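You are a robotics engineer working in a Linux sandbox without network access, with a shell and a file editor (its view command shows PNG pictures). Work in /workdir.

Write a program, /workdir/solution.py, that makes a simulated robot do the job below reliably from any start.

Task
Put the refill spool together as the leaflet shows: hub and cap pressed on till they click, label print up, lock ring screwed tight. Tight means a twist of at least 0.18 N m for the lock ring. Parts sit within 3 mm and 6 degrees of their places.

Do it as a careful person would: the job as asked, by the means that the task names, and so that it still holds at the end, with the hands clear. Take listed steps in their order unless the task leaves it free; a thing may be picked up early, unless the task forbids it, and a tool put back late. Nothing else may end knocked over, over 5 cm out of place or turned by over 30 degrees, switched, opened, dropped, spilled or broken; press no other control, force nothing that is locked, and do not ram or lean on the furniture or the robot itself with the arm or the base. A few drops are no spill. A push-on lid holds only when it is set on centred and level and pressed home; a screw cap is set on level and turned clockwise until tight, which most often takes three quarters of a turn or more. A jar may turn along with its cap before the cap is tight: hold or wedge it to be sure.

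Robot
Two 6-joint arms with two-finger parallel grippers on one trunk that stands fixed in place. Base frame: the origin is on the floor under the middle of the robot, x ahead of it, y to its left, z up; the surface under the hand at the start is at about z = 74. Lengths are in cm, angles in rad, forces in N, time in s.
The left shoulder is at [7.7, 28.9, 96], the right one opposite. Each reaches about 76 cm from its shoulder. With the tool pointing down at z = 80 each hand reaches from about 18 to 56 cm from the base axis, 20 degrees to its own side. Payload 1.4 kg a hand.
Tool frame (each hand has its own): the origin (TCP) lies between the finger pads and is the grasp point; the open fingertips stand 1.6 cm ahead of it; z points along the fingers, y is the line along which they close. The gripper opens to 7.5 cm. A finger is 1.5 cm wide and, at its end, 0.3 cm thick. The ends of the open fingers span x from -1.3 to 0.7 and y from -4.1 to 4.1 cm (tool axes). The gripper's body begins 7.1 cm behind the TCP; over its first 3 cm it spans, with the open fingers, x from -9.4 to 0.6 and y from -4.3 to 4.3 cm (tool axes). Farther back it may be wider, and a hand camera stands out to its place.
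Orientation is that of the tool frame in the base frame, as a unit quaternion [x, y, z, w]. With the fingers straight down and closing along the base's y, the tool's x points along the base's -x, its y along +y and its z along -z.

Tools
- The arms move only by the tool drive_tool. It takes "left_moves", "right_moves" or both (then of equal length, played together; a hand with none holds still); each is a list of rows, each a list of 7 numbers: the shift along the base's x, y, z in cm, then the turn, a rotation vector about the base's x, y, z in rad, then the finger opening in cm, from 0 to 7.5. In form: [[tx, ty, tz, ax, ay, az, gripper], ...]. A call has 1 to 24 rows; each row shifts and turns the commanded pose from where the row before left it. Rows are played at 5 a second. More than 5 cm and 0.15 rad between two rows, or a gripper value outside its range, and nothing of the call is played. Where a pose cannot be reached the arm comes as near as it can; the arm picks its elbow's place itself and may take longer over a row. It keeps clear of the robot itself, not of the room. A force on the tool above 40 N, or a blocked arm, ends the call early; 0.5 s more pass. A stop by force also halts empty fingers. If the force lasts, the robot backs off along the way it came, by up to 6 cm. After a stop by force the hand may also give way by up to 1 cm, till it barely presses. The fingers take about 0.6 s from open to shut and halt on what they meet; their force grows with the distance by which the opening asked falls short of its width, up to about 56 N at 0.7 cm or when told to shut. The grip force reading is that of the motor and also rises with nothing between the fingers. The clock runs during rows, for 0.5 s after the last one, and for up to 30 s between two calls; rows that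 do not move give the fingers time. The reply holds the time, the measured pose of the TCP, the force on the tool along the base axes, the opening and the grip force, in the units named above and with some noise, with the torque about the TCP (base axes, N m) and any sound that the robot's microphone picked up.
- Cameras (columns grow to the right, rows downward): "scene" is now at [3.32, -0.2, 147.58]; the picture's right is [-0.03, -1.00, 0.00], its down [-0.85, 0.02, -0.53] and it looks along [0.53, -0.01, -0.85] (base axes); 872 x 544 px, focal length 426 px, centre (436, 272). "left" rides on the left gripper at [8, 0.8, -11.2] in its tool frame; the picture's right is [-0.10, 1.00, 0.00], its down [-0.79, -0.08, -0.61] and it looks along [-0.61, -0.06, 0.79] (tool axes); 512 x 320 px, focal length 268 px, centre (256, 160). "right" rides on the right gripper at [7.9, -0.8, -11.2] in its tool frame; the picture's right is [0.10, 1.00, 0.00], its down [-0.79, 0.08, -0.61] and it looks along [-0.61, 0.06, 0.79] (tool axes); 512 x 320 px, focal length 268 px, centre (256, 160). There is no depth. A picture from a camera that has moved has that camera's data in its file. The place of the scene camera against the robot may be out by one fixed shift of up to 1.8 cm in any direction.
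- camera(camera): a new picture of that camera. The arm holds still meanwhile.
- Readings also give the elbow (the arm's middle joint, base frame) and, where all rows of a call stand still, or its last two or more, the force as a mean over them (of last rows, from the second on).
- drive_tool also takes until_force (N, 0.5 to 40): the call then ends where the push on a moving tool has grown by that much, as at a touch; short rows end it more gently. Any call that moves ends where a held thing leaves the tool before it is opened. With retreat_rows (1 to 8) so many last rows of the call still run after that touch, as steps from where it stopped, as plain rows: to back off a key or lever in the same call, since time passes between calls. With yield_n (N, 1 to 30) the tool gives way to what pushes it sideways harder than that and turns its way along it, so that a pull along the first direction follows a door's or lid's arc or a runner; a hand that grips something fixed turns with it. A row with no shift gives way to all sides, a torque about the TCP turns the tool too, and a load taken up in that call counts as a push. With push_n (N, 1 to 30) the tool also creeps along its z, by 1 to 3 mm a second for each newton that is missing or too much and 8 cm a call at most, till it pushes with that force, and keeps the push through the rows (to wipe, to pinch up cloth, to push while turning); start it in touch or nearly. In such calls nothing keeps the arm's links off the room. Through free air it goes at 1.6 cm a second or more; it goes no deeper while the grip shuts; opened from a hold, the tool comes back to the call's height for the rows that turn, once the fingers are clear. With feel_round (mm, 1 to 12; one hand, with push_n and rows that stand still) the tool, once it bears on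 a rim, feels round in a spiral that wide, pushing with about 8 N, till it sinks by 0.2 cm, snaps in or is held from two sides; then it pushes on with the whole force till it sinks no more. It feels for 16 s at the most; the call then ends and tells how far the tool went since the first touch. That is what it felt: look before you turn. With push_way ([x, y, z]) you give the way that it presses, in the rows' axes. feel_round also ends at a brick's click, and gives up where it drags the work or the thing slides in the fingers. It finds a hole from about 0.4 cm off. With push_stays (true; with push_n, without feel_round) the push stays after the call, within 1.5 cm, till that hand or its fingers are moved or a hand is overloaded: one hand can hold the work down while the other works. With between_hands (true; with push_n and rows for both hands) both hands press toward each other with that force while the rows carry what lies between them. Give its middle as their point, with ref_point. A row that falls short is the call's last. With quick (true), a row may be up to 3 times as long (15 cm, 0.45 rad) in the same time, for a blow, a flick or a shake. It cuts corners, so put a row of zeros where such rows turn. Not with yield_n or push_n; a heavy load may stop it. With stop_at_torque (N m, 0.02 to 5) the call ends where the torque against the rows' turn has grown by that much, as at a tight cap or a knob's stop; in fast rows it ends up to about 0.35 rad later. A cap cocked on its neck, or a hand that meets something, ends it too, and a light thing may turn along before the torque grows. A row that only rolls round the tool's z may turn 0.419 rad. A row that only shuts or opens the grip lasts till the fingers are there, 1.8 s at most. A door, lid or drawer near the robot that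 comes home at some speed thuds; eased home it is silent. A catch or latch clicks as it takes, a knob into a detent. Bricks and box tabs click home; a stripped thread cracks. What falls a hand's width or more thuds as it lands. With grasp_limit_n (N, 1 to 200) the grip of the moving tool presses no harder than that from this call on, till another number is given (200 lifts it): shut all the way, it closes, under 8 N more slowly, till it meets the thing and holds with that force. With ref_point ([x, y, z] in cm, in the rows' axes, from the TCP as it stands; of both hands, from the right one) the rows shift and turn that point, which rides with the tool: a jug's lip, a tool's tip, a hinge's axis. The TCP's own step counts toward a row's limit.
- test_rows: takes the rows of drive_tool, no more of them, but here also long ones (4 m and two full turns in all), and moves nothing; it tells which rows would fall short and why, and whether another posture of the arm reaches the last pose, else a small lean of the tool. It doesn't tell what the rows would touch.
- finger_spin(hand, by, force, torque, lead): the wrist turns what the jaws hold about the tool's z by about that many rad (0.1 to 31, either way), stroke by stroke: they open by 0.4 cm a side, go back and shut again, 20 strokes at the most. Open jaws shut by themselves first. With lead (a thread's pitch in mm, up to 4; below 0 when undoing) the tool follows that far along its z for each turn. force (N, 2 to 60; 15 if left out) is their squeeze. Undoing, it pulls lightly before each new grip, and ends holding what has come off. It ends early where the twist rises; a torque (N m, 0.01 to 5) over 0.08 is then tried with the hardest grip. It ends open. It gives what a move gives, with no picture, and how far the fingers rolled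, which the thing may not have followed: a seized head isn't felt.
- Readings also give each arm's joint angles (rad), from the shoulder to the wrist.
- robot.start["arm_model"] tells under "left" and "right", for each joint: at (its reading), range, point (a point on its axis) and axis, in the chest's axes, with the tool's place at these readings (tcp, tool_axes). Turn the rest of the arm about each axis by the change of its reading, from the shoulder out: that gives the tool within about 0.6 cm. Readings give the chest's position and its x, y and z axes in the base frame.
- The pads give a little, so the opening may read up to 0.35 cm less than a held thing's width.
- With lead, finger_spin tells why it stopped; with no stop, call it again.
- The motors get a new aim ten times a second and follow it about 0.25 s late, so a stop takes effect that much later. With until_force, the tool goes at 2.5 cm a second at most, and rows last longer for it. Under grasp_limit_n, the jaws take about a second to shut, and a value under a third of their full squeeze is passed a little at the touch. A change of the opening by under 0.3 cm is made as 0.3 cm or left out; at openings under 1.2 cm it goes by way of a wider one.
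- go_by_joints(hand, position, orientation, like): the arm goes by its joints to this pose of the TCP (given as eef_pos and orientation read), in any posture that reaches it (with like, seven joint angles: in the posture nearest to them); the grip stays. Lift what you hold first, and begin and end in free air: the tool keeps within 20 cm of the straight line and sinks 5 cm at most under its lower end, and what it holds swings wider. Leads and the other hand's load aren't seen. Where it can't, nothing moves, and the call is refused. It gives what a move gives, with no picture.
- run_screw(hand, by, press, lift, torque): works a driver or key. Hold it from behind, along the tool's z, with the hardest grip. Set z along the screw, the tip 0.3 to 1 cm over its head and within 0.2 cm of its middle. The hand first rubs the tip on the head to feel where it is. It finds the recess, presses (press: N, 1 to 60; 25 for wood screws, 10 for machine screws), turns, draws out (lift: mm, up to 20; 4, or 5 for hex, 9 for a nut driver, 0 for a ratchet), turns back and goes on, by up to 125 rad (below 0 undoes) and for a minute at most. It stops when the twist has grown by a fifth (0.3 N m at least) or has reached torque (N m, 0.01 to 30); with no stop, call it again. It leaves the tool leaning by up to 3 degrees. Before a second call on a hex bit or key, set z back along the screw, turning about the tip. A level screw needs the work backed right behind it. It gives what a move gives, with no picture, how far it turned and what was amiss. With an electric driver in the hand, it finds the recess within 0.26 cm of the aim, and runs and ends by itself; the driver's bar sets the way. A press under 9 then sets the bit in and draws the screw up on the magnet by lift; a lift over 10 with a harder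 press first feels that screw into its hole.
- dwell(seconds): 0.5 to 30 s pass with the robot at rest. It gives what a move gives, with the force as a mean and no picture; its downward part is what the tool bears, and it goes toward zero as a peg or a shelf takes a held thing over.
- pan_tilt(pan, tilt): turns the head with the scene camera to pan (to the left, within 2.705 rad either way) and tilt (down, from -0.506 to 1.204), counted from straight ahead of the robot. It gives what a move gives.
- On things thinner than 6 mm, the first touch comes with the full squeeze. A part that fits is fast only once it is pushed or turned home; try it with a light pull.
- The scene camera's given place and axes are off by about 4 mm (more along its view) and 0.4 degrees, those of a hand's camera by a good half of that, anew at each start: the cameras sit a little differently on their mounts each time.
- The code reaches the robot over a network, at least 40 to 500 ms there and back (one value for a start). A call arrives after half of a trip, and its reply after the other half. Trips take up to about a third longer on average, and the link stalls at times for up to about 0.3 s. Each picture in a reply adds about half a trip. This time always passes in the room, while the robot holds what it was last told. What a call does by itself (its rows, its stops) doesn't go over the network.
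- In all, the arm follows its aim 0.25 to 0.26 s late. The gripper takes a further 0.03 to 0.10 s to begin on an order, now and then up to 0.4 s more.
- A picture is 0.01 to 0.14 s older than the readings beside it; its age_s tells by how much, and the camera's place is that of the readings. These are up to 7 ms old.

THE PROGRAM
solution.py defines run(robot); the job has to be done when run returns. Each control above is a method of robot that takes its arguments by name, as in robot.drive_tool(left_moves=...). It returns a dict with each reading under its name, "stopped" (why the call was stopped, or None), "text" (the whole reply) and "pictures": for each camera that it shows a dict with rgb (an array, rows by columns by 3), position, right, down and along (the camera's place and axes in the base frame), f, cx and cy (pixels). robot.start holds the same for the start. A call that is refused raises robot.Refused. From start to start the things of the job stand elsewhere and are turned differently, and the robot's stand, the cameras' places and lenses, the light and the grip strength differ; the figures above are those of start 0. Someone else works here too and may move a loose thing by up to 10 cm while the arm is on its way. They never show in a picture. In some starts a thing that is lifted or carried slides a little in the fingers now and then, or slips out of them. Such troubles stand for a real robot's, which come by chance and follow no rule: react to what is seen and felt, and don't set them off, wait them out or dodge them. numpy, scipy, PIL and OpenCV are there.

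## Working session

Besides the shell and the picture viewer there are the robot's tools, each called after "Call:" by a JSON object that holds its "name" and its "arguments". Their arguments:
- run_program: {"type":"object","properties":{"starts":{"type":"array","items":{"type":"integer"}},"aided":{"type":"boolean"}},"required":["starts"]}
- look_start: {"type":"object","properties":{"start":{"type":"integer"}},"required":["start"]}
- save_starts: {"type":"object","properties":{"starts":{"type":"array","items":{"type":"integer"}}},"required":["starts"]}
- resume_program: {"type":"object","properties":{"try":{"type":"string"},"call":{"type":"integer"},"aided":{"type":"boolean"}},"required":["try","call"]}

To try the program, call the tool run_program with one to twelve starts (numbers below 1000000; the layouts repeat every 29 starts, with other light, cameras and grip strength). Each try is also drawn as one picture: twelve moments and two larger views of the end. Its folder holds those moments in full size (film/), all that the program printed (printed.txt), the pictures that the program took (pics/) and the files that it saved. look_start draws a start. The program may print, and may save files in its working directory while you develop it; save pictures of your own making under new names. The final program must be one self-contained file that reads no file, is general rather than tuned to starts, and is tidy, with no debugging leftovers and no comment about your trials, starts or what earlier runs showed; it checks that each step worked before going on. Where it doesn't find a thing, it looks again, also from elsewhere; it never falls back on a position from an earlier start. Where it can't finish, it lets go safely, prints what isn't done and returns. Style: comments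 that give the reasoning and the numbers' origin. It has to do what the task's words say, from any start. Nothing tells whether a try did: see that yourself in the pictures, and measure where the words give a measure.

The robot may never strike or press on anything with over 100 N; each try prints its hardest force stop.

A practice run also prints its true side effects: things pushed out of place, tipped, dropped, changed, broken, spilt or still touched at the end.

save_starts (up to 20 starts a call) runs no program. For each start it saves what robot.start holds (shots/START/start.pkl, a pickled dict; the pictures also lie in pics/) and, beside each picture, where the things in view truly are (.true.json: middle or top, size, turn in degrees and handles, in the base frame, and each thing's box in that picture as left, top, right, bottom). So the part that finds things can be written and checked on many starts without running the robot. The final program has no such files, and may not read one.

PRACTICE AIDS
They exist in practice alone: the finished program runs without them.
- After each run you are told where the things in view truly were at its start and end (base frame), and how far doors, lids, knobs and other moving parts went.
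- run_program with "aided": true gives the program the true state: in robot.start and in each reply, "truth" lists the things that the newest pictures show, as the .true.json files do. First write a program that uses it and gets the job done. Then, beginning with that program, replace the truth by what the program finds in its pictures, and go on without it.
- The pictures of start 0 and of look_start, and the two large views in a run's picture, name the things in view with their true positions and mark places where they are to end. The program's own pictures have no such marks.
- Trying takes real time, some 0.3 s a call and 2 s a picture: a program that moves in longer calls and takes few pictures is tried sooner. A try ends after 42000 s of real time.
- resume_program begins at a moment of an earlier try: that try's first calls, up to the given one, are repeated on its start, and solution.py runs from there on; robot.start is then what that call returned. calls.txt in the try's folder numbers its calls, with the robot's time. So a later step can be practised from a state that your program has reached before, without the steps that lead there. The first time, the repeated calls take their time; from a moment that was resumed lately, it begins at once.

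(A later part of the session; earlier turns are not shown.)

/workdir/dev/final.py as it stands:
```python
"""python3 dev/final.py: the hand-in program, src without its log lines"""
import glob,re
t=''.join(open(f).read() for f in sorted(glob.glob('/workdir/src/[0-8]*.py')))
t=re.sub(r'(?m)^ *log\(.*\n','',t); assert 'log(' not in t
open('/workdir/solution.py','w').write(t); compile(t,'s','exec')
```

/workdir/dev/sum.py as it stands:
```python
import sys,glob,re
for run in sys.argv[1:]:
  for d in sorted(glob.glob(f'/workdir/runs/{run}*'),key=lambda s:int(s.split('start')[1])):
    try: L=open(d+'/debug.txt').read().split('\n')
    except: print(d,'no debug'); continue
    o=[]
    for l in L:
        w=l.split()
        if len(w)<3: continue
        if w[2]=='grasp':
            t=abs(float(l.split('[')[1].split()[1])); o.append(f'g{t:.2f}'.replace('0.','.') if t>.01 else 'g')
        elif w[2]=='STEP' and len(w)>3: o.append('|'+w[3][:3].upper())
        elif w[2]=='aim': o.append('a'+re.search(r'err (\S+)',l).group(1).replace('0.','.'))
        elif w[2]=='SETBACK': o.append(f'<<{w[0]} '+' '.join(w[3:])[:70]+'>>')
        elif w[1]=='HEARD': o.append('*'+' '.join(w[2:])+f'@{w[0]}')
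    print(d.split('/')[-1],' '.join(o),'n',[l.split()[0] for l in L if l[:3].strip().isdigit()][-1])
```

Call:
{"name": "run_program", "arguments": {"starts": [58,59,60,61,62,63,64,65,66,67,68,69], "aided": true}}

```text
start 58: the program ran to its end; ended at 2098 s after 1465 calls; force stops 1, the hardest at 40 N; side effects: none; picture: runs/041_start58/film.png
truly, at the start (base frame, cm): lower flange middle [49.5, 4.4, 74.6], turned -85.0 degrees; filament refill middle [55.0, 38.2, 76.2], turned -91.0 degrees; upper flange middle [56.2, -20.4, 76.4], turned -94.0 degrees; label ring middle [45.3, -31.7, 76.3], turned -94.0 degrees; desiccant cartridge middle [54.4, 22.0, 76.8], turned 5.0 degrees; refill hub middle [44.0, 32.1, 77.2], turned 135.0 degrees; lock ring middle [43.4, -22.7, 75.1], turned 89.0 degrees; hub cap middle [53.2, -30.6, 75.3], turned 91.0 degrees; refill tray middle [51.9, 33.7, 74.6], turned -91.0 degrees; flange tray middle [51.9, -25.0, 75.1], turned -94.0 degrees
truly, at the end (base frame, cm): lower flange middle [35.2, -2.5, 74.6], turned -158.0 degrees; filament refill middle [35.2, -2.5, 76.2], turned -89.0 degrees; upper flange middle [35.2, -2.4, 78.4], turned 125.0 degrees; label ring middle [35.2, -2.4, 78.7], turned -107.0 degrees; desiccant cartridge middle [30.6, -24.6, 75.5], turned 81.0 degrees; refill hub middle [35.2, -2.5, 77.2], turned -83.0 degrees; lock ring middle [35.2, -2.5, 79.5], turned -66.0 degrees; hub cap middle [53.2, -30.6, 75.3], turned 91.0 degrees; refill tray middle [51.9, 33.7, 74.6], turned -91.0 degrees; near end flap middle [40.0, 78.5, 74.1], turned to 150.0 degrees (shut 0.0, open 170.0); flange tray middle [51.9, -25.0, 75.1], turned -94.0 degrees
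truly, parts that move: near end flap turns from 0 (shut) to 170 (open) degrees: 150 at the start, 150 to 150 on the way, 150 at the end
Trying again: the left arm was stopped: stopped in row 1 (left hand): the held thing left the tool; the commanded pose is now the measured one.
Trying again: test drop.
Trying again: the refill is not in sight.
Trying again: test drop.
Trying again: test drop.
Trying again: test drop.
Trying again: test drop.
Trying again: the left arm was stopped: stopped in row 4 (left hand): the held thing left the tool; the commanded pose is now the measured one.
Trying again: the right arm was stopped: stopped in row 1 (right hand): the held thing left the tool; the commanded pose is now the measured one.
Trying again: there is no good hold on the desiccant cartridge.
Trying again: the right arm was stopped: stopped in row 2 (right hand): the held thing left the tool; the commanded pose is now the measured one.
Not done: desiccant cartridge, cap; the desiccant cartridge cannot be taken where it lies.

start 59: the program ran to its end; ended at 1803 s after 1092 calls; force stops 0; side effects: none; picture: runs/041_start59/film.png
truly, at the start (base frame, cm): lower flange middle [51.5, 14.3, 74.6], turned 171.0 degrees; filament refill middle [61.9, 42.9, 76.2], turned -88.0 degrees; upper flange middle [61.5, -18.7, 76.4], turned -89.0 degrees; label ring middle [51.5, -30.9, 76.3], turned -89.0 degrees; desiccant cartridge middle [54.9, 31.1, 76.8], turned 1.0 degrees; refill hub middle [48.2, 38.2, 77.2], turned -24.0 degrees; lock ring middle [43.3, -3.0, 74.7], turned 154.0 degrees; hub cap middle [61.1, -34.6, 75.3], turned -53.0 degrees; flange tray middle [57.6, -23.6, 75.1], turned -89.0 degrees; refill tray middle [56.1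, 41.4, 74.6], turned -87.0 degrees; near end flap middle [45.0, 83.5, 74.1], turned to 150.0 degrees (shut 0.0, open 170.0)
truly, at the end (base frame, cm): lower flange middle [32.1, 5.5, 74.6], turned -159.0 degrees; filament refill middle [32.0, 5.5, 76.2], turned -164.0 degrees; upper flange middle [32.0, 5.6, 78.4], turned -41.0 degrees; label ring middle [32.0, 5.6, 78.7], turned -53.0 degrees; refill hub middle [32.1, 5.5, 77.2], turned -121.0 degrees; lock ring middle [32.1, 5.5, 79.5], turned -101.0 degrees; hub cap middle [32.1, 5.5, 80.3], turned -42.0 degrees; refill tray middle [56.1, 41.4, 74.6], turned -87.0 degrees; near end flap middle [45.0, 83.5, 74.1], turned to 150.0 degrees (shut 0.0, open 170.0)
truly, parts that move: near end flap turns from 0 (shut) to 170 (open) degrees: 150 at the start, 150 to 150 on the way, 150 at the end
Trying again: test drop.
Trying again: test drop.
Trying again: test drop.
Trying again: test drop.
Trying again: the right arm was stopped: stopped in row 1 (right hand): the held thing left the tool; the commanded pose is now the measured one.
Trying again: test drop.
Trying again: test drop.
Trying again: test drop.
Trying again: the fingers missed the cap.
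Trying again: the fingers missed the cap.
The spool is put together.

start 60: the program ran to its end; ended at 1857 s after 1037 calls; force stops 0; side effects: none; picture: runs/041_start60/film.png
truly, at the start (base frame, cm): lower flange middle [52.4, 10.8, 74.6], turned -161.0 degrees; filament refill middle [58.6, 48.3, 76.2], turned -88.0 degrees; upper flange middle [61.8, -14.7, 76.4], turned -91.0 degrees; label ring middle [51.4, -26.4, 76.3], turned -91.0 degrees; desiccant cartridge middle [55.4, 37.1, 76.8], turned 105.0 degrees; refill hub middle [45.9, 42.0, 77.2], turned 150.0 degrees; lock ring middle [34.3, -14.8, 74.7], turned -55.0 degrees; hub cap middle [59.9, -30.3, 75.3], turned -148.0 degrees; flange tray middle [57.7, -19.4, 75.1], turned -91.0 degrees; refill tray middle [55.7, 43.7, 74.6], turned -88.0 degrees
truly, at the end (base frame, cm): lower flange middle [32.8, 3.7, 74.6], turned -118.0 degrees; filament refill middle [32.9, 3.7, 76.2], turned -132.0 degrees; upper flange middle [32.9, 3.7, 78.4], turned -60.0 degrees; label ring middle [32.9, 3.6, 78.7], turned -98.0 degrees; refill hub middle [32.8, 3.7, 77.2], turned 112.0 degrees; lock ring middle [32.8, 3.7, 79.5], turned 0.0 degrees; hub cap middle [32.8, 3.7, 80.3], turned 56.0 degrees; refill tray middle [55.8, 43.7, 74.6], turned -88.0 degrees; near end flap middle [45.0, 83.5, 74.1], turned to 150.0 degrees (shut 0.0, open 170.0)
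truly, parts that move: near end flap turns from 0 (shut) to 170 (open) degrees: 150 at the start, 150 to 150 on the way, 150 at the end
Trying again: test drop.
Trying again: test drop.
Trying again: test drop.
Trying again: test drop.
Trying again: test drop.
Trying again: test drop.
Trying again: test drop.
Trying again: the cap cannot be taken where it lies.
The spool is put together.

start 61: the program ran to its end; ended at 1637 s after 974 calls; force stops 0; side effects: none; picture: runs/041_start61/film.png
truly, at the start (base frame, cm): lower flange middle [50.5, 5.2, 74.6], turned 67.0 degrees; filament refill middle [52.6, 47.9, 76.2], turned -86.0 degrees; upper flange middle [53.9, -15.5, 76.4], turned -87.0 degrees; label ring middle [44.3, -28.0, 76.3], turned -87.0 degrees; desiccant cartridge middle [50.8, 36.0, 76.8], turned -102.0 degrees; refill hub middle [41.4, 40.3, 77.2], turned 79.0 degrees; lock ring middle [40.2, -10.9, 75.1], turned 152.0 degrees; hub cap middle [65.0, -31.5, 75.2], turned -103.0 degrees; refill tray middle [49.9, 43.2, 74.6], turned -86.0 degrees; flange tray middle [50.1, -20.5, 75.1], turned -87.0 degrees; refill spool leaflet middle [77.5, 10.0, 87.3], turned -90.0 degrees
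truly, at the end (base frame, cm): lower flange middle [35.8, 3.6, 74.6], turned 163.0 degrees; filament refill middle [35.7, 3.5, 76.2], turned -148.0 degrees; upper flange middle [35.8, 3.5, 78.4], turned -16.0 degrees; label ring middle [35.7, 3.6, 78.7], turned -61.0 degrees; refill hub middle [35.8, 3.6, 77.2], turned 47.0 degrees; lock ring middle [35.8, 3.6, 79.5], turned -68.0 degrees; hub cap middle [35.8, 3.6, 80.3], turned -169.0 degrees; refill tray middle [49.9, 43.2, 74.6], turned -86.0 degrees; near end flap middle [40.0, 83.5, 74.1], turned to 150.0 degrees (shut 0.0, open 170.0); flange tray middle [50.1, -20.5, 75.1], turned -87.0 degrees
truly, parts that move: near end flap turns from 0 (shut) to 170 (open) degrees: 150 at the start, 150 to 150 on the way, 150 at the end
Trying again: test drop.
Trying again: test drop.
Trying again: test drop.
Trying again: test drop.
Trying again: test drop.
Trying again: test drop.
Trying again: test drop.
The spool is put together.

start 62: the program ran to its end; ended at 1790 s after 1130 calls; force stops 0; side effects: none; picture: runs/041_start62/film.png
truly, at the start (base frame, cm): lower flange middle [50.5, 4.2, 74.6], turned -170.0 degrees; filament refill middle [55.9, 36.7, 76.2], turned -93.0 degrees; upper flange middle [56.7, -29.4, 76.4], turned -97.0 degrees; label ring middle [45.0, -40.0, 76.3], turned -97.0 degrees; desiccant cartridge middle [53.0, 27.1, 76.8], turned 39.0 degrees; refill hub middle [43.3, 30.9, 77.2], turned 178.0 degrees; lock ring middle [40.2, -10.5, 74.7], turned 23.0 degrees; hub cap middle [63.3, -11.7, 74.9], turned 162.0 degrees; refill tray middle [52.7, 32.4, 74.6], turned -93.0 degrees; flange tray middle [52.1, -33.6, 75.1], turned -97.0 degrees
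truly, at the end (base frame, cm): lower flange middle [33.3, 39.9, 74.6], turned -47.0 degrees; filament refill middle [33.3, 40.0, 76.2], turned -102.0 degrees; upper flange middle [33.2, 39.9, 78.4], turned 63.0 degrees; label ring middle [33.3, 39.8, 78.7], turned -115.0 degrees; refill hub middle [33.3, 39.9, 77.2], turned 64.0 degrees; lock ring middle [33.3, 39.9, 79.5], turned -10.0 degrees; hub cap middle [33.3, 39.9, 80.3], turned -166.0 degrees; near end flap middle [40.0, 73.5, 74.1], turned to 150.0 degrees (shut 0.0, open 170.0); flange tray middle [52.1, -33.6, 75.1], turned -97.0 degrees; refill tray middle [52.8, 32.4, 74.6], turned -93.0 degrees
truly, parts that move: near end flap turns from 0 (shut) to 170 (open) degrees: 150 at the start, 150 to 150 on the way, 150 at the end
Trying again: the hub cannot be taken where it lies.
Trying again: test drop.
Trying again: test drop.
Trying again: the left arm was stopped: stopped in row 1 (left hand): the held thing left the tool; the commanded pose is now the measured one.
Trying again: test drop.
Trying again: test drop.
Trying again: test drop.
Trying again: test drop.
Trying again: the left arm was stopped: stopped in row 7 (left hand): the held thing left the tool; the commanded pose is now the measured one.
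Trying again: the right arm was stopped: stopped in row 1 (right hand): the held thing left the tool; the commanded pose is now the measured one.
Trying again: test drop.
The spool is put together.

start 63: the program ran to its end; ended at 1618 s after 1013 calls; force stops 0; side effects: none; picture: runs/041_start63/film.png
truly, at the start (base frame, cm): lower flange middle [49.8, 6.9, 74.6], turned 0.0 degrees; filament refill middle [56.4, 42.7, 76.2], turned 73.0 degrees; upper flange middle [55.0, -25.4, 76.4], turned -92.0 degrees; label ring middle [44.5, -37.1, 76.3], turned -92.0 degrees; desiccant cartridge middle [52.9, 26.9, 76.8], turned -145.0 degrees; refill hub middle [44.3, 27.6, 77.2], turned -86.0 degrees; lock ring middle [37.1, -8.8, 74.7], turned 178.0 degrees; hub cap middle [60.4, -40.1, 75.3], turned -77.0 degrees; flange tray middle [50.9, -30.1, 75.1], turned -92.0 degrees; refill tray middle [50.8, 35.5, 74.6], turned -86.0 degrees; near end flap middle [40.0, 78.5, 74.1], turned to 150.0 degrees (shut 0.0, open 170.0)
truly, at the end (base frame, cm): lower flange middle [33.3, 5.3, 74.6], turned 21.0 degrees; filament refill middle [33.3, 5.2, 76.2], turned 19.0 degrees; upper flange middle [33.4, 5.3, 78.4], turned 17.0 degrees; label ring middle [33.4, 5.4, 78.7], turned -56.0 degrees; refill hub middle [33.3, 5.4, 77.2], turned 175.0 degrees; lock ring middle [33.3, 5.4, 79.5], turned -125.0 degrees; hub cap middle [33.3, 5.4, 80.3], turned -36.0 degrees; refill tray middle [50.8, 35.5, 74.6], turned -86.0 degrees; near end flap middle [40.0, 78.5, 74.1], turned to 150.0 degrees (shut 0.0, open 170.0); flange tray middle [50.9, -30.1, 75.1], turned -92.0 degrees
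truly, parts that move: near end flap turns from 0 (shut) to 170 (open) degrees: 150 at the start, 150 to 150 on the way, 150 at the end
Trying again: test drop.
Trying again: test drop.
Trying again: test drop.
Trying again: the right arm was stopped: stopped in row 5 (right hand): the held thing left the tool; the commanded pose is now the measured one.
Trying again: test drop.
Trying again: test drop.
Trying again: test drop.
Trying again: test drop.
The spool is put together.

start 64: the program ran to its end; ended at 1648 s after 1216 calls; force stops 0; side effects: none; picture: runs/041_start64/film.png
truly, at the start (base frame, cm): lower flange middle [49.7, -2.2, 74.6], turned -93.0 degrees; filament refill middle [57.3, 35.2, 76.2], turned 16.0 degrees; upper flange middle [56.0, -25.7, 76.4], turned -90.0 degrees; label ring middle [45.8, -37.7, 76.3], turned -90.0 degrees; desiccant cartridge middle [51.6, 18.0, 76.8], turned 6.0 degrees; refill hub middle [43.6, 35.0, 77.2], turned 56.0 degrees; lock ring middle [30.5, -21.7, 74.7], turned -41.0 degrees; hub cap middle [56.1, -36.5, 75.3], turned 2.0 degrees; flange tray middle [52.0, -30.5, 75.1], turned -90.0 degrees; refill tray middle [51.4, 28.0, 74.6], turned -88.0 degrees
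truly, at the end (base frame, cm): lower flange middle [34.2, -3.6, 74.6], turned 174.0 degrees; filament refill middle [34.1, -3.5, 76.2], turned -62.0 degrees; upper flange middle [34.2, -3.6, 78.4], turned -67.0 degrees; label ring middle [34.1, -3.5, 78.7], turned -100.0 degrees; desiccant cartridge middle [34.0, -3.5, 76.8], turned -61.0 degrees; refill hub middle [34.1, -3.5, 77.2], turned 0.0 degrees; lock ring middle [34.1, -3.5, 79.5], turned 16.0 degrees; hub cap middle [34.1, -3.5, 80.3], turned -135.0 degrees; near end flap middle [40.0, 73.5, 74.1], turned to 150.0 degrees (shut 0.0, open 170.0); flange tray middle [52.0, -30.5, 75.1], turned -90.0 degrees; refill tray middle [51.5, 27.9, 74.6], turned -88.0 degrees
truly, parts that move: near end flap turns from 0 (shut) to 170 (open) degrees: 150 at the start, 150 to 150 on the way, 150 at the end
Trying again: test drop.
Trying again: test drop.
Trying again: test drop.
Trying again: test drop.
Trying again: test drop.
Trying again: test drop.
Trying again: test drop.
Trying again: the cap does not slide on.
Trying again: the cap does not slide on.
The spool is put together.

start 65: the program ran to its end; ended at 1914 s after 1062 calls; force stops 0; side effects: none; picture: runs/041_start65/film.png
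truly, at the start (base frame, cm): lower flange middle [45.8, 11.7, 74.6], turned -74.0 degrees; filament refill middle [51.2, 50.6, 76.2], turned -98.0 degrees; upper flange middle [53.6, -8.2, 76.4], turned -86.0 degrees; label ring middle [44.3, -20.9, 76.3], turned -86.0 degrees; desiccant cartridge middle [53.4, 30.0, 76.4], turned 41.0 degrees; refill hub middle [29.4, 35.7, 76.8], turned 6.0 degrees; lock ring middle [41.9, -4.4, 75.1], turned 153.0 degrees; hub cap middle [49.5, -30.9, 74.9], turned 3.0 degrees; flange tray middle [50.0, -13.3, 75.1], turned -86.0 degrees; refill tray middle [52.9, 46.1, 74.6], turned -88.0 degrees
truly, at the end (base frame, cm): lower flange middle [32.5, 10.3, 74.6], turned -88.0 degrees; filament refill middle [32.5, 10.4, 76.2], turned 121.0 degrees; upper flange middle [32.4, 10.4, 78.4], turned -27.0 degrees; label ring middle [32.5, 10.4, 78.7], turned -13.0 degrees; desiccant cartridge middle [31.7, 28.5, 75.5], turned 88.0 degrees; refill hub middle [32.5, 10.3, 77.2], turned 0.0 degrees; lock ring middle [32.5, 10.3, 79.5], turned -6.0 degrees; hub cap middle [49.5, -30.9, 74.9], turned 3.0 degrees; refill tray middle [52.9, 46.1, 74.6], turned -89.0 degrees
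truly, parts that move: near end flap turns from 0 (shut) to 170 (open) degrees: 150 at the start, 150 to 150 on the way, 150 at the end
Trying again: the left arm was stopped: stopped in row 9 (left hand): the held thing left the tool; the commanded pose is now the measured one.
Trying again: test drop.
Trying again: the left arm was stopped: stopped in row 4 (left hand): the held thing left the tool; the commanded pose is now the measured one.
Trying again: test drop.
Trying again: test drop.
Trying again: test drop.
Trying again: test drop.
Trying again: the desiccant cartridge cannot be taken where it lies.
Trying again: the desiccant cartridge cannot be taken where it lies.
Trying again: the desiccant cartridge cannot be taken where it lies.
Trying again: the desiccant cartridge cannot be taken where it lies.
Not done: desiccant cartridge, cap; the desiccant cartridge cannot be taken where it lies.

start 66: the program ran to its end; ended at 976 s after 601 calls; force stops 0; side effects: none; picture: runs/041_start66/film.png
truly, at the start (base frame, cm): lower flange middle [45.8, 0.8, 74.6], turned 23.0 degrees; filament refill middle [52.5, 39.9, 76.2], turned -85.0 degrees; upper flange middle [54.6, -22.1, 76.4], turned -89.0 degrees; label ring middle [44.6, -34.3, 76.3], turned -89.0 degrees; desiccant cartridge middle [60.0, 24.3, 76.8], turned 176.0 degrees; refill hub middle [42.5, 29.4, 77.2], turned -130.0 degrees; lock ring middle [42.5, -21.1, 75.1], turned -89.0 degrees; hub cap middle [61.4, -32.5, 75.4], turned -83.0 degrees; flange tray middle [50.6, -27.0, 75.1], turned -89.0 degrees; refill tray middle [49.9, 35.2, 74.6], turned -85.0 degrees
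truly, at the end (base frame, cm): lower flange middle [34.3, -0.1, 74.6], turned 47.0 degrees; filament refill middle [34.4, 0.0, 76.2], turned -148.0 degrees; upper flange middle [34.4, -0.1, 78.4], turned -69.0 degrees; label ring middle [23.6, 0.8, 74.3], turned -20.0 degrees; desiccant cartridge middle [59.8, 24.4, 76.8], turned 176.0 degrees; refill hub middle [34.3, -0.1, 77.2], turned 175.0 degrees; lock ring middle [42.5, -21.4, 75.1], turned -88.0 degrees; hub cap middle [61.5, -32.6, 75.4], turned -82.0 degrees; refill tray middle [49.9, 35.2, 74.6], turned -85.0 degrees; near end flap middle [40.0, 78.5, 74.1], turned to 150.0 degrees (shut 0.0, open 170.0); flange tray middle [50.6, -27.2, 75.1], turned -88.0 degrees
truly, parts that move: near end flap turns from 0 (shut) to 170 (open) degrees: 150 at the start, 150 to 150 on the way, 150 at the end
Trying again: test drop.
Trying again: the left arm was stopped: stopped in row 3 (left hand): the held thing left the tool; the commanded pose is now the measured one.
Trying again: the left arm was stopped: stopped in row 9 (left hand): the held thing left the tool; the commanded pose is now the measured one.
Trying again: test drop.
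Trying again: the right arm was stopped: stopped in row 6 (right hand): the held thing left the tool; the commanded pose is now the measured one.
Trying again: the right arm was stopped: stopped in row 4 (right hand): the held thing left the tool; the commanded pose is now the measured one.
Trying again: test drop.
Trying again: the fingers were stopped above the label ring.
Trying again: the upper flange is not in sight.
Trying again: the upper flange is not in sight.
Trying again: the upper flange is not in sight.
Not done: label ring, lock ring, desiccant cartridge, cap; the right arm was stopped: stopped in row 6 (right hand): the held thing left the tool; the commanded pose is now the measured one.

start 67: the program ran to its end; ended at 1638 s after 1075 calls; force stops 0; side effects: none; picture: runs/041_start67/film.png
truly, at the start (base frame, cm): lower flange middle [48.9, 0.9, 74.6], turned -62.0 degrees; filament refill middle [54.0, 36.8, 76.2], turned 160.0 degrees; upper flange middle [54.7, -20.7, 76.4], turned -91.0 degrees; label ring middle [44.3, -32.6, 76.3], turned -91.0 degrees; refill hub middle [40.5, 29.1, 77.2], turned 2.0 degrees; lock ring middle [42.2, -22.6, 75.1], turned 12.0 degrees; hub cap middle [64.8, -37.4, 75.2], turned 177.0 degrees; refill tray middle [50.0, 29.0, 74.6], turned -75.0 degrees; flange tray middle [50.6, -25.5, 75.1], turned -91.0 degrees
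truly, at the end (base frame, cm): lower flange middle [34.5, -0.8, 74.6], turned 37.0 degrees; filament refill middle [34.5, -0.9, 76.2], turned 33.0 degrees; upper flange middle [34.5, -0.9, 78.4], turned -88.0 degrees; label ring middle [34.5, -0.9, 78.7], turned -76.0 degrees; desiccant cartridge middle [34.5, -0.8, 76.8], turned 32.0 degrees; refill hub middle [34.5, -0.8, 77.2], turned -118.0 degrees; lock ring middle [34.5, -0.8, 79.5], turned -42.0 degrees; hub cap middle [34.5, -0.8, 80.3], turned -79.0 degrees; refill tray middle [50.0, 29.0, 74.6], turned -75.0 degrees; near end flap middle [40.0, 78.5, 74.1], turned to 150.0 degrees (shut 0.0, open 170.0); flange tray middle [50.6, -25.5, 75.1], turned -91.0 degrees
truly, parts that move: near end flap turns from 0 (shut) to 170 (open) degrees: 150 at the start, 150 to 150 on the way, 150 at the end
Trying again: test drop.
Trying again: test drop.
Trying again: test drop.
Trying again: test drop.
Trying again: test drop.
Trying again: test drop.
Trying again: test drop.
The spool is put together.

start 68: the program ran to its end; ended at 2060 s after 1243 calls; force stops 0; side effects: none; picture: runs/041_start68/film.png
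truly, at the start (base frame, cm): lower flange middle [50.4, 7.5, 74.6], turned 108.0 degrees; filament refill middle [52.1, 44.7, 76.2], turned 34.0 degrees; upper flange middle [55.3, -19.1, 76.4], turned -88.0 degrees; label ring middle [45.4, -31.4, 76.3], turned -88.0 degrees; desiccant cartridge middle [65.6, 33.9, 76.4], turned -60.0 degrees; refill hub middle [44.1, 29.8, 77.2], turned 34.0 degrees; lock ring middle [41.8, -22.0, 75.1], turned 19.0 degrees; hub cap middle [65.6, -38.4, 75.2], turned -17.0 degrees; flange tray middle [51.4, -24.0, 75.1], turned -88.0 degrees; refill tray middle [51.7, 38.5, 74.6], turned -94.0 degrees; near end flap middle [40.0, 78.5, 74.1], turned to 150.0 degrees (shut 0.0, open 170.0)
truly, at the end (base frame, cm): lower flange middle [34.9, 2.6, 74.6], turned 87.0 degrees; filament refill middle [34.9, 2.7, 76.2], turned -46.0 degrees; upper flange middle [35.0, 2.7, 78.4], turned -32.0 degrees; label ring middle [34.9, 2.7, 78.7], turned -51.0 degrees; refill hub middle [34.9, 2.6, 77.2], turned -155.0 degrees; lock ring middle [34.9, 2.6, 79.5], turned 22.0 degrees; hub cap middle [34.9, 2.6, 80.3], turned 83.0 degrees; refill tray middle [51.7, 38.5, 74.6], turned -94.0 degrees; near end flap middle [40.0, 78.5, 74.1], turned to 150.0 degrees (shut 0.0, open 170.0); flange tray middle [51.4, -24.0, 75.1], turned -88.0 degrees
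truly, parts that move: near end flap turns from 0 (shut) to 170 (open) degrees: 150 at the start, 150 to 150 on the way, 150 at the end
Trying again: the lower flange is not in sight.
Trying again: test drop.
Trying again: the left arm was stopped: stopped in row 3 (left hand): the held thing left the tool; the commanded pose is now the measured one.
Trying again: the right arm was stopped: stopped in row 16 (right hand): the held thing left the tool; the commanded pose is now the measured one.
Trying again: the hub cannot be taken where it lies.
Trying again: the right arm was stopped: stopped in row 4 (right hand): the held thing left the tool; the commanded pose is now the measured one.
Trying again: test drop.
Trying again: test drop.
Trying again: test drop.
Trying again: the fingers missed the label ring.
Trying again: test drop.
Trying again: test drop.
Trying again: the left arm was stopped: stopped in row 1 (left hand): the held thing left the tool; the commanded pose is now the measured one.
Trying again: test drop.
The spool is put together.

start 69: the program ran to its end; ended at 1612 s after 1140 calls; force stops 0; side effects: none; picture: runs/041_start69/film.png
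truly, at the start (base frame, cm): lower flange middle [51.3, 3.4, 74.6], turned 13.0 degrees; filament refill middle [49.7, 39.9, 76.2], turned 113.0 degrees; upper flange middle [54.8, -22.9, 76.4], turned -81.0 degrees; label ring middle [46.5, -36.3, 76.3], turned -81.0 degrees; desiccant cartridge middle [55.7, 21.9, 76.8], turned -66.0 degrees; refill hub middle [43.4, 26.1, 77.2], turned -93.0 degrees; lock ring middle [33.9, -6.8, 74.7], turned 154.0 degrees; hub cap middle [59.4, -38.5, 75.3], turned -141.0 degrees; flange tray middle [51.5, -28.3, 75.1], turned -81.0 degrees; refill tray middle [50.8, 33.3, 74.6], turned -93.0 degrees
truly, at the end (base frame, cm): lower flange middle [34.0, 8.1, 74.6], turned -89.0 degrees; filament refill middle [34.0, 8.0, 76.2], turned 65.0 degrees; upper flange middle [34.0, 8.1, 78.4], turned -30.0 degrees; label ring middle [34.0, 8.1, 78.7], turned 26.0 degrees; refill hub middle [34.0, 8.1, 77.2], turned -170.0 degrees; lock ring middle [34.0, 8.1, 79.5], turned 175.0 degrees; hub cap middle [34.0, 8.1, 80.3], turned -48.0 degrees; refill tray middle [50.8, 33.3, 74.6], turned -93.0 degrees; near end flap middle [40.0, 78.5, 74.1], turned to 150.0 degrees (shut 0.0, open 170.0); flange tray middle [51.6, -28.4, 75.1], turned -81.0 degrees
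truly, parts that move: near end flap turns from 0 (shut) to 170 (open) degrees: 150 at the start, 150 to 150 on the way, 150 at the end
Trying again: test drop.
Trying again: test drop.
Trying again: the right arm was stopped: stopped in row 9 (right hand): the held thing left the tool; the commanded pose is now the measured one.
Trying again: test drop.
Trying again: the right arm was stopped: stopped in row 3 (right hand): the held thing left the tool; the commanded pose is now the measured one.
Trying again: test drop.
Trying again: test drop.
Trying again: there is no good hold on the desiccant cartridge.
Trying again: test drop.
The spool is put together.
```

```bash
cd /workdir; python3 dev/final.py; python3 dev/sum.py 041 | sed -E 's/the (left|right) arm was stopped: stopped in row [0-9]+ \((left|right) hand\): the held[a-z ]*/SLIP/g; s/<<([0-9]+) test drop>>/D\1/g' | cut -c1-700
```

```text
041_start58 |LOW g |HUB g <<86 SLIP>> g a.04 *snap@133 |REF g D166 <<187 the refill is not in sight>> g.70 a.51 a.31 a.29 a.32 |UPP g D389 g a.11 |LAB g D469 g a.04 |LOC g D541 g.56 a.03 *pop@637 *snap@810 |DES g D940 g.56 g.56 g.70 <<1036 SLIP>> g.14 g.42 g.56 g.70 <<1183 SLIP>> g.28 g.35 g.28 g.28 <<1326 there is no good hold on the desiccant cartridge>> g.28 g.28 g.21 <<1421 SLIP>> <<1459 the desiccant cartridge cannot be taken where it lies>> n 1459
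041_start59 |LOW g |HUB g D85 g a.23 *snap@132 |REF g.42 D169 g a.29 |UPP g D263 g.35 a.28 |LAB g D354 g <<386 SLIP>> g a.04 |LOC g D462 g.35 a.19 |DES g.70 g D822 g.70 g a.02 |CAP g.28 D948 g <<973 the fingers missed the cap>> g <<1000 the fingers missed the cap>> g a.09 *snap@1082 n 1082
041_start60 |LOW g |HUB g D90 g a.07 *snap@139 |REF g D178 g a.25 |UPP g.42 D267 g a.13 |LAB g D347 g a.06 |LOC g D418 g a.14 |DES g D739 g.42 g.63 g a.07 |CAP g.35 D898 <<924 the cap cannot be taken where it lies>> g.70 g a.05 *snap@1027 n 1027
041_start61 |LOW g |HUB g D97 g a.08 *snap@143 |REF g D174 g a.15 |UPP g D253 g g a.21 |LAB g D371 g a.06 |LOC g D450 g a.05 |DES g.70 g D763 g.56 g a.11 |CAP g.42 D895 g.42 a.16 *snap@964 n 964
041_start62 |LOW g |HUB <<92 the hub cannot be taken where it lies>> g D123 g a.07 *snap@170 |REF g D198 g a.30 |UPP g g.35 <<320 SLIP>> g.42 D360 g.35 a.08 |LAB g g D486 g a.10 |LOC g D562 g a.17 *pop@684 *snap@704 |DES g D885 g.42 <<911 SLIP>> g a.09 |CAP g.56 <<999 SLIP>> g D1026 g.70 g a.14 *snap@1121 n 1121
041_start63 |LOW g |HUB g D86 g a.07 *snap@131 |REF g D164 g a.30 a.33 |UPP g D270 g g <<333 SLIP>> g a.07 |LAB g D408 g a.07 |LOC g D485 g a.08 *pop@597 *snap@601 |DES g *thud@812 D813 g.70 g a.08 |CAP g.28 D939 g.21 a.02 *snap@1003 n 1003
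041_start64 |LOW g.07 |HUB g D97 g.14 a.13 *snap@151 |REF g D185 g a.19 |UPP g D272 g a.10 |LAB g D357 g a.08 |LOC g D426 g a.04 *pop@544 *snap@547 |DES g *thud@717 D718 g.70 g a.20 |CAP g D867 g a.06 a.02 a.49 a.26 a.31 <<1008 the cap does not slide on>> g a.95 a.92 a.77 a1.01 a.98 <<1102 the cap does not slide on>> g.70 g a.13 *snap@1206 n 1206
041_start65 |LOW g |HUB g <<82 SLIP>> g a.07 *snap@131 |REF g D160 g <<182 SLIP>> g a.28 |UPP g D270 g.28 a.06 |LAB g D358 g a.09 |LOC g D431 g.21 a.10 g.70 g.70 g a.06 |DES g D836 g.28 g.21 <<945 the desiccant cartridge cannot be taken where it lies>> <<970 the desiccant cartridge cannot be taken where it lies>> <<998 the desiccant cartridge cannot be taken where it lies>> <<1032 the desiccant cartridge cannot be taken where it lies>> <<1057 the desiccant cartridge cannot be taken where it lies>> n 1057
041_start66 |LOW g |HUB g D91 g a.18 *snap@137 |REF g <<166 SLIP>> g <<193 SLIP>> g a.19 |UPP g D273 g.35 g <<344 SLIP>> g.07 <<371 SLIP>> g a.31 |LAB g D446 g <<465 the fingers were stopped above the label ring>> g <<498 the upper flange is not in sight>> g <<544 the upper flange is not in sight>> g <<592 the upper flange is not in sight>> <<594 SLIP>> n 594
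041_start67 |LOW g |HUB g D97 g a.16 *snap@144 |REF g D177 g a.24 a.39 a.21 |UPP g D289 g g a.12 |LAB g D409 g a.03 |LOC g D486 g.35 a.11 |DES g D789 g.49 g.70 g a.13 |CAP g.42 D951 g.70 g a.12 *snap@1063 n 1063
041_start68 |LOW <<33 the lower flange is not in sight>> g |HUB g D100 g.70 <<127 SLIP>> g.56 <<166 SLIP>> <<189 the hub cannot be taken where it lies>> g g.56 g.42 <<291 SLIP>> g.70 g a.10 *snap@392 |REF g D430 g a.43 |UPP g D509 g a.06 |LAB g D590 g <<621 the fingers missed the label ring>> |LOC g D656 g a.14 |DES g.49 D975 g.70 g <<1046 SLIP>> g a.08 |CAP g.56 g D1165 g a.05 *snap@1233 n 1233
041_start69 |LOW g |HUB g D85 g a.04 *snap@133 |REF g D164 g a.08 |UPP g <<238 SLIP>> g a.16 |LAB g D324 g g <<391 SLIP>> g a.05 |LOC g D463 g a.18 |DES g D743 g.07 g.21 g.28 g.28 <<883 there is no good hold on the desiccant cartridge>> g.21 g.56 g a.16 |CAP g.49 *thud@1059 D1060 g a.17 *snap@1129 n 1129
```

```bash
cd /workdir; awk '/DROP desicc/{f=1} f' runs/041_start65/debug.txt | grep -v -E 'neck|spot upper' | cut -c1-150 | head -12; echo; awk '/STEP desicc/{f=1} f' runs/041_start58/debug.txt | grep -E 'grasp|aside|SETB|DROP|survey|load' | cut -c1-150 | head -50
```

```text
836 l DROP desicc true [42.3 16.5 73.4] t90 0.64
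836 l SETBACK test drop
843 l survey desicc true [42.3 16.5 73.4] t90 s0.74 [42.1  17.1  74.82] lean[ 13.33 -13.77]
846 l spot desicc true [42.3 16.5 73.4] t90 s0.68 [45.56 16.82 76.39] lean[-56.94   2.15]
849 l spot desicc true [42.3 16.5 73.4] t90 s0.54 [41.59 16.92 75.68] lean[-0.24  0.25]
853 l spot desicc true [42.3 16.5 73.4] t90 s0.85 [45.7  17.1  75.91] lean[-57.26  -1.28]
856 l spot desicc true [42.3 16.5 73.4] t90 s0.56 [45.87 16.91 75.01] lean[-56.72  -0.91]
859 l spot desicc true [42.3 16.5 73.4] t90 s0.49 [46.03 17.11 74.99] lean[-56.95  -2.5 ]
861 l grasp [-0.08  0.28 -1.  ]
866 l state [ 0.24 -0.08  0.02] p[42.55 16.86 76.23] F[-1.5  1.4  1.5] Tz 0.05 op 5.1 gf 0.0 
868 l shut p[42.61 16.89 76.09] F[ 0.6 -0.2  0.6] Tz -0.02 op 2.82 gf 16.2 
870 l load desicc true [42.6 16.4 76. ] t90 s0.57 [46.2  16.92 77.87] lean[-57.09  -2.28] [ 0.09 -0.04 -0.31]

927 l grasp [ 0.57  0.   -1.  ]
934 l load desicc true [54.7 22.  77.9] t2 s0.95 [55.66 22.95 77.97] lean[-2.39 -0.39] [ 0.25 -0.01  0.16]
940 l DROP desicc true [56.9  8.2 73.4] t90 0.59
940 l SETBACK test drop
946 l survey desicc true [56.9  8.2 73.4] t90 s0.85 [59.41  8.54 75.68] lean[-57.24  -2.42]
960 l grasp [-0.15  0.56 -1.  ]
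970 l load desicc true [56.9  8.1 76. ] t90 s0.86 [59.79  8.5  78.39] lean[-57.21  -3.12] [-0.02 -0.01  0.15]
970 l aside -1.03 False
975 l load desicc true [32.7 14.3 75.5] t90 s0.91 [34.74 12.74 77.63] lean[-42.07  38.88] [-0.01 -0.03  0.12]
997 l grasp [-0.84  0.56 -1.  ]
1006 l load desicc true [32.5 13.8 76.2] t90 s0.85 [34.42 12.31 78.2 ] lean[-41.38  39.62] [-0.04 -0.05 -0.1 ]
1006 l aside -1.0 False
1010 l load desicc true [32.6 14.2 75.6] t92 s0.91 [34.6  12.81 77.64] lean[-41.69  39.3 ] [-0.03 -0.04 -0.01]
1029 l grasp [-0.82  0.7  -1.  ]
1036 l SETBACK the left arm was stopped: stopped in row 4 (left hand): the held thing left the tool; the commanded pose is now the measured one
1044 l survey desicc true [31.  13.2 73.9] t90 s0.78 [33.29 11.77 75.55] lean[-41.58  38.94]
1062 r grasp [ 2.51 -0.14 -1.  ]
1071 r load desicc true [31.  13.2 76.3] t90 s0.86 [32.7  12.1  78.09] lean[-42.48  38.44] [-0.    0.02  0.04]
1071 r aside 1.43 False
1075 r load desicc true [ 32.6 -18.7  75.7] t83 s0.81 [ 34.8  -19.69  77.15] lean[-47.7   31.33] [-0.1  -0.01  0.43]
1106 r grasp [-0.66  0.42 -1.  ]
1115 r load desicc true [ 33.3 -18.6  76.4] t90 s0.95 [ 35.64 -19.81  77.85] lean[-47.39  32.18] [-0.12 -0.    0.06]
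1115 r aside -1.19 False
1119 r load desicc true [ 32.4 -18.5  76.1] t89 s0.87 [ 34.87 -17.05  77.72] lean[-47.53 -31.99] [-0.04 -0.02  0.02]
1138 r grasp [ 0.69  0.56 -1.  ]
1147 r load desicc true [ 32.9 -18.3  76.3] t90 s0.84 [ 35.48 -16.88  77.95] lean[-46.65 -33.26] [0.06 0.04 0.19]
1147 r aside -1.04 False
1151 r load desicc true [ 32.3 -18.6  76. ] t89 s0.79 [ 34.6  -16.89  77.57] lean[-41.56 -39.42] [ 0.05 -0.01  0.06]
1171 r grasp [ 0.7  0.7 -1. ]
1181 r aside -0.89 False
1183 r SETBACK the right arm was stopped: stopped in row 1 (right hand): the held thing left the tool; the commanded pose is now the measured one
1190 r survey desicc true [ 24.4 -27.5  73.8] t90 s0.75 [ 26.46 -25.47  75.44] lean[-40.13 -40.86]
1199 r grasp [ 0.75 -0.28 -1.  ]
1208 r load desicc true [ 24.7 -27.5  76.2] t90 s0.95 [ 26.42 -25.79  77.11] lean[-38.06 -42.82] [-0.15 -0.    0.08]
1208 r aside -1.86 False
1212 r load desicc true [ 32.9 -18.4  77. ] t89 s0.96 [ 35.16 -17.37  78.04] lean[-51.41 -25.28] [-0.06 -0.01  0.04]
1236 r grasp [ 0.43  0.35 -1.  ]
1245 r load desicc true [ 33.1 -18.4  76.3] t90 s0.93 [ 35.76 -17.15  77.78] lean[-51.33 -25.44] [-0.03  0.03  0.06]
1245 r aside -1.28 False
1249 r load desicc true [ 32.2 -18.6  76.3] t92 s0.91 [ 34.85 -17.47  77.66] lean[-51.48 -25.14] [-0.    0.01  0.02]
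1270 r grasp [ 0.43  0.28 -1.  ]
1279 r load desicc true [ 32.6 -18.6  76.3] t89 s0.81 [ 35.14 -17.4   77.53] lean[-50.19 -26.95] [ 0.06 -0.02 -0.13]
1279 r aside -1.21 False
1283 r load desicc true [ 32.4 -18.6  75.8] t83 s0.80 [ 34.9  -17.51  77.61] lean[-51.36 -25.39] [ 0.02  0.03 -0.06]
1302 r grasp [ 0.43  0.28 -1.  ]
1312 r load desicc true [ 32.6 -18.6  76.2] t90 s0.85 [ 35.17 -17.48  77.41] lean[-50.23 -26.91] [ 0.05  0.   -0.16]
1312 r aside -1.23 False
1316 r load desicc true [ 32.4 -18.6  76. ] t84 s0.84 [ 34.95 -17.57  77.8 ] lean[-51.43 -25.25] [ 0.01  0.02 -0.06]
1326 r SETBACK there is no good hold on the desiccant cartridge
1333 r survey desicc true [ 32.2 -18.7  73.8] t90 s0.81 [ 34.99 -17.26  75.53] lean[-50.13 -26.63]
```

```bash
cd /workdir && ls && wc -l src/*.py solution.py && ls runs | tail -30
```

```text
__pycache__
dev
pics
runs
shots
solution.py
src
start0
    10 src/00_head.py
    92 src/10_geom.py
   139 src/20_parts.py
   330 src/30_vision.py
   314 src/40_arm.py
   583 src/50_job.py
   456 src/60_steps.py
  1896 solution.py
  3820 total
038_start42
038_start43
038_start48
038_start50
038_start53
039_start100
039_start101
039_start102
039_start103
039_start104
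039_start105
039_start106
039_start107
039_start108
039_start109
039_start110
039_start111
040_start42
041_start58
041_start59
041_start60
041_start61
041_start62
041_start63
041_start64
041_start65
041_start66
041_start67
041_start68
041_start69
```

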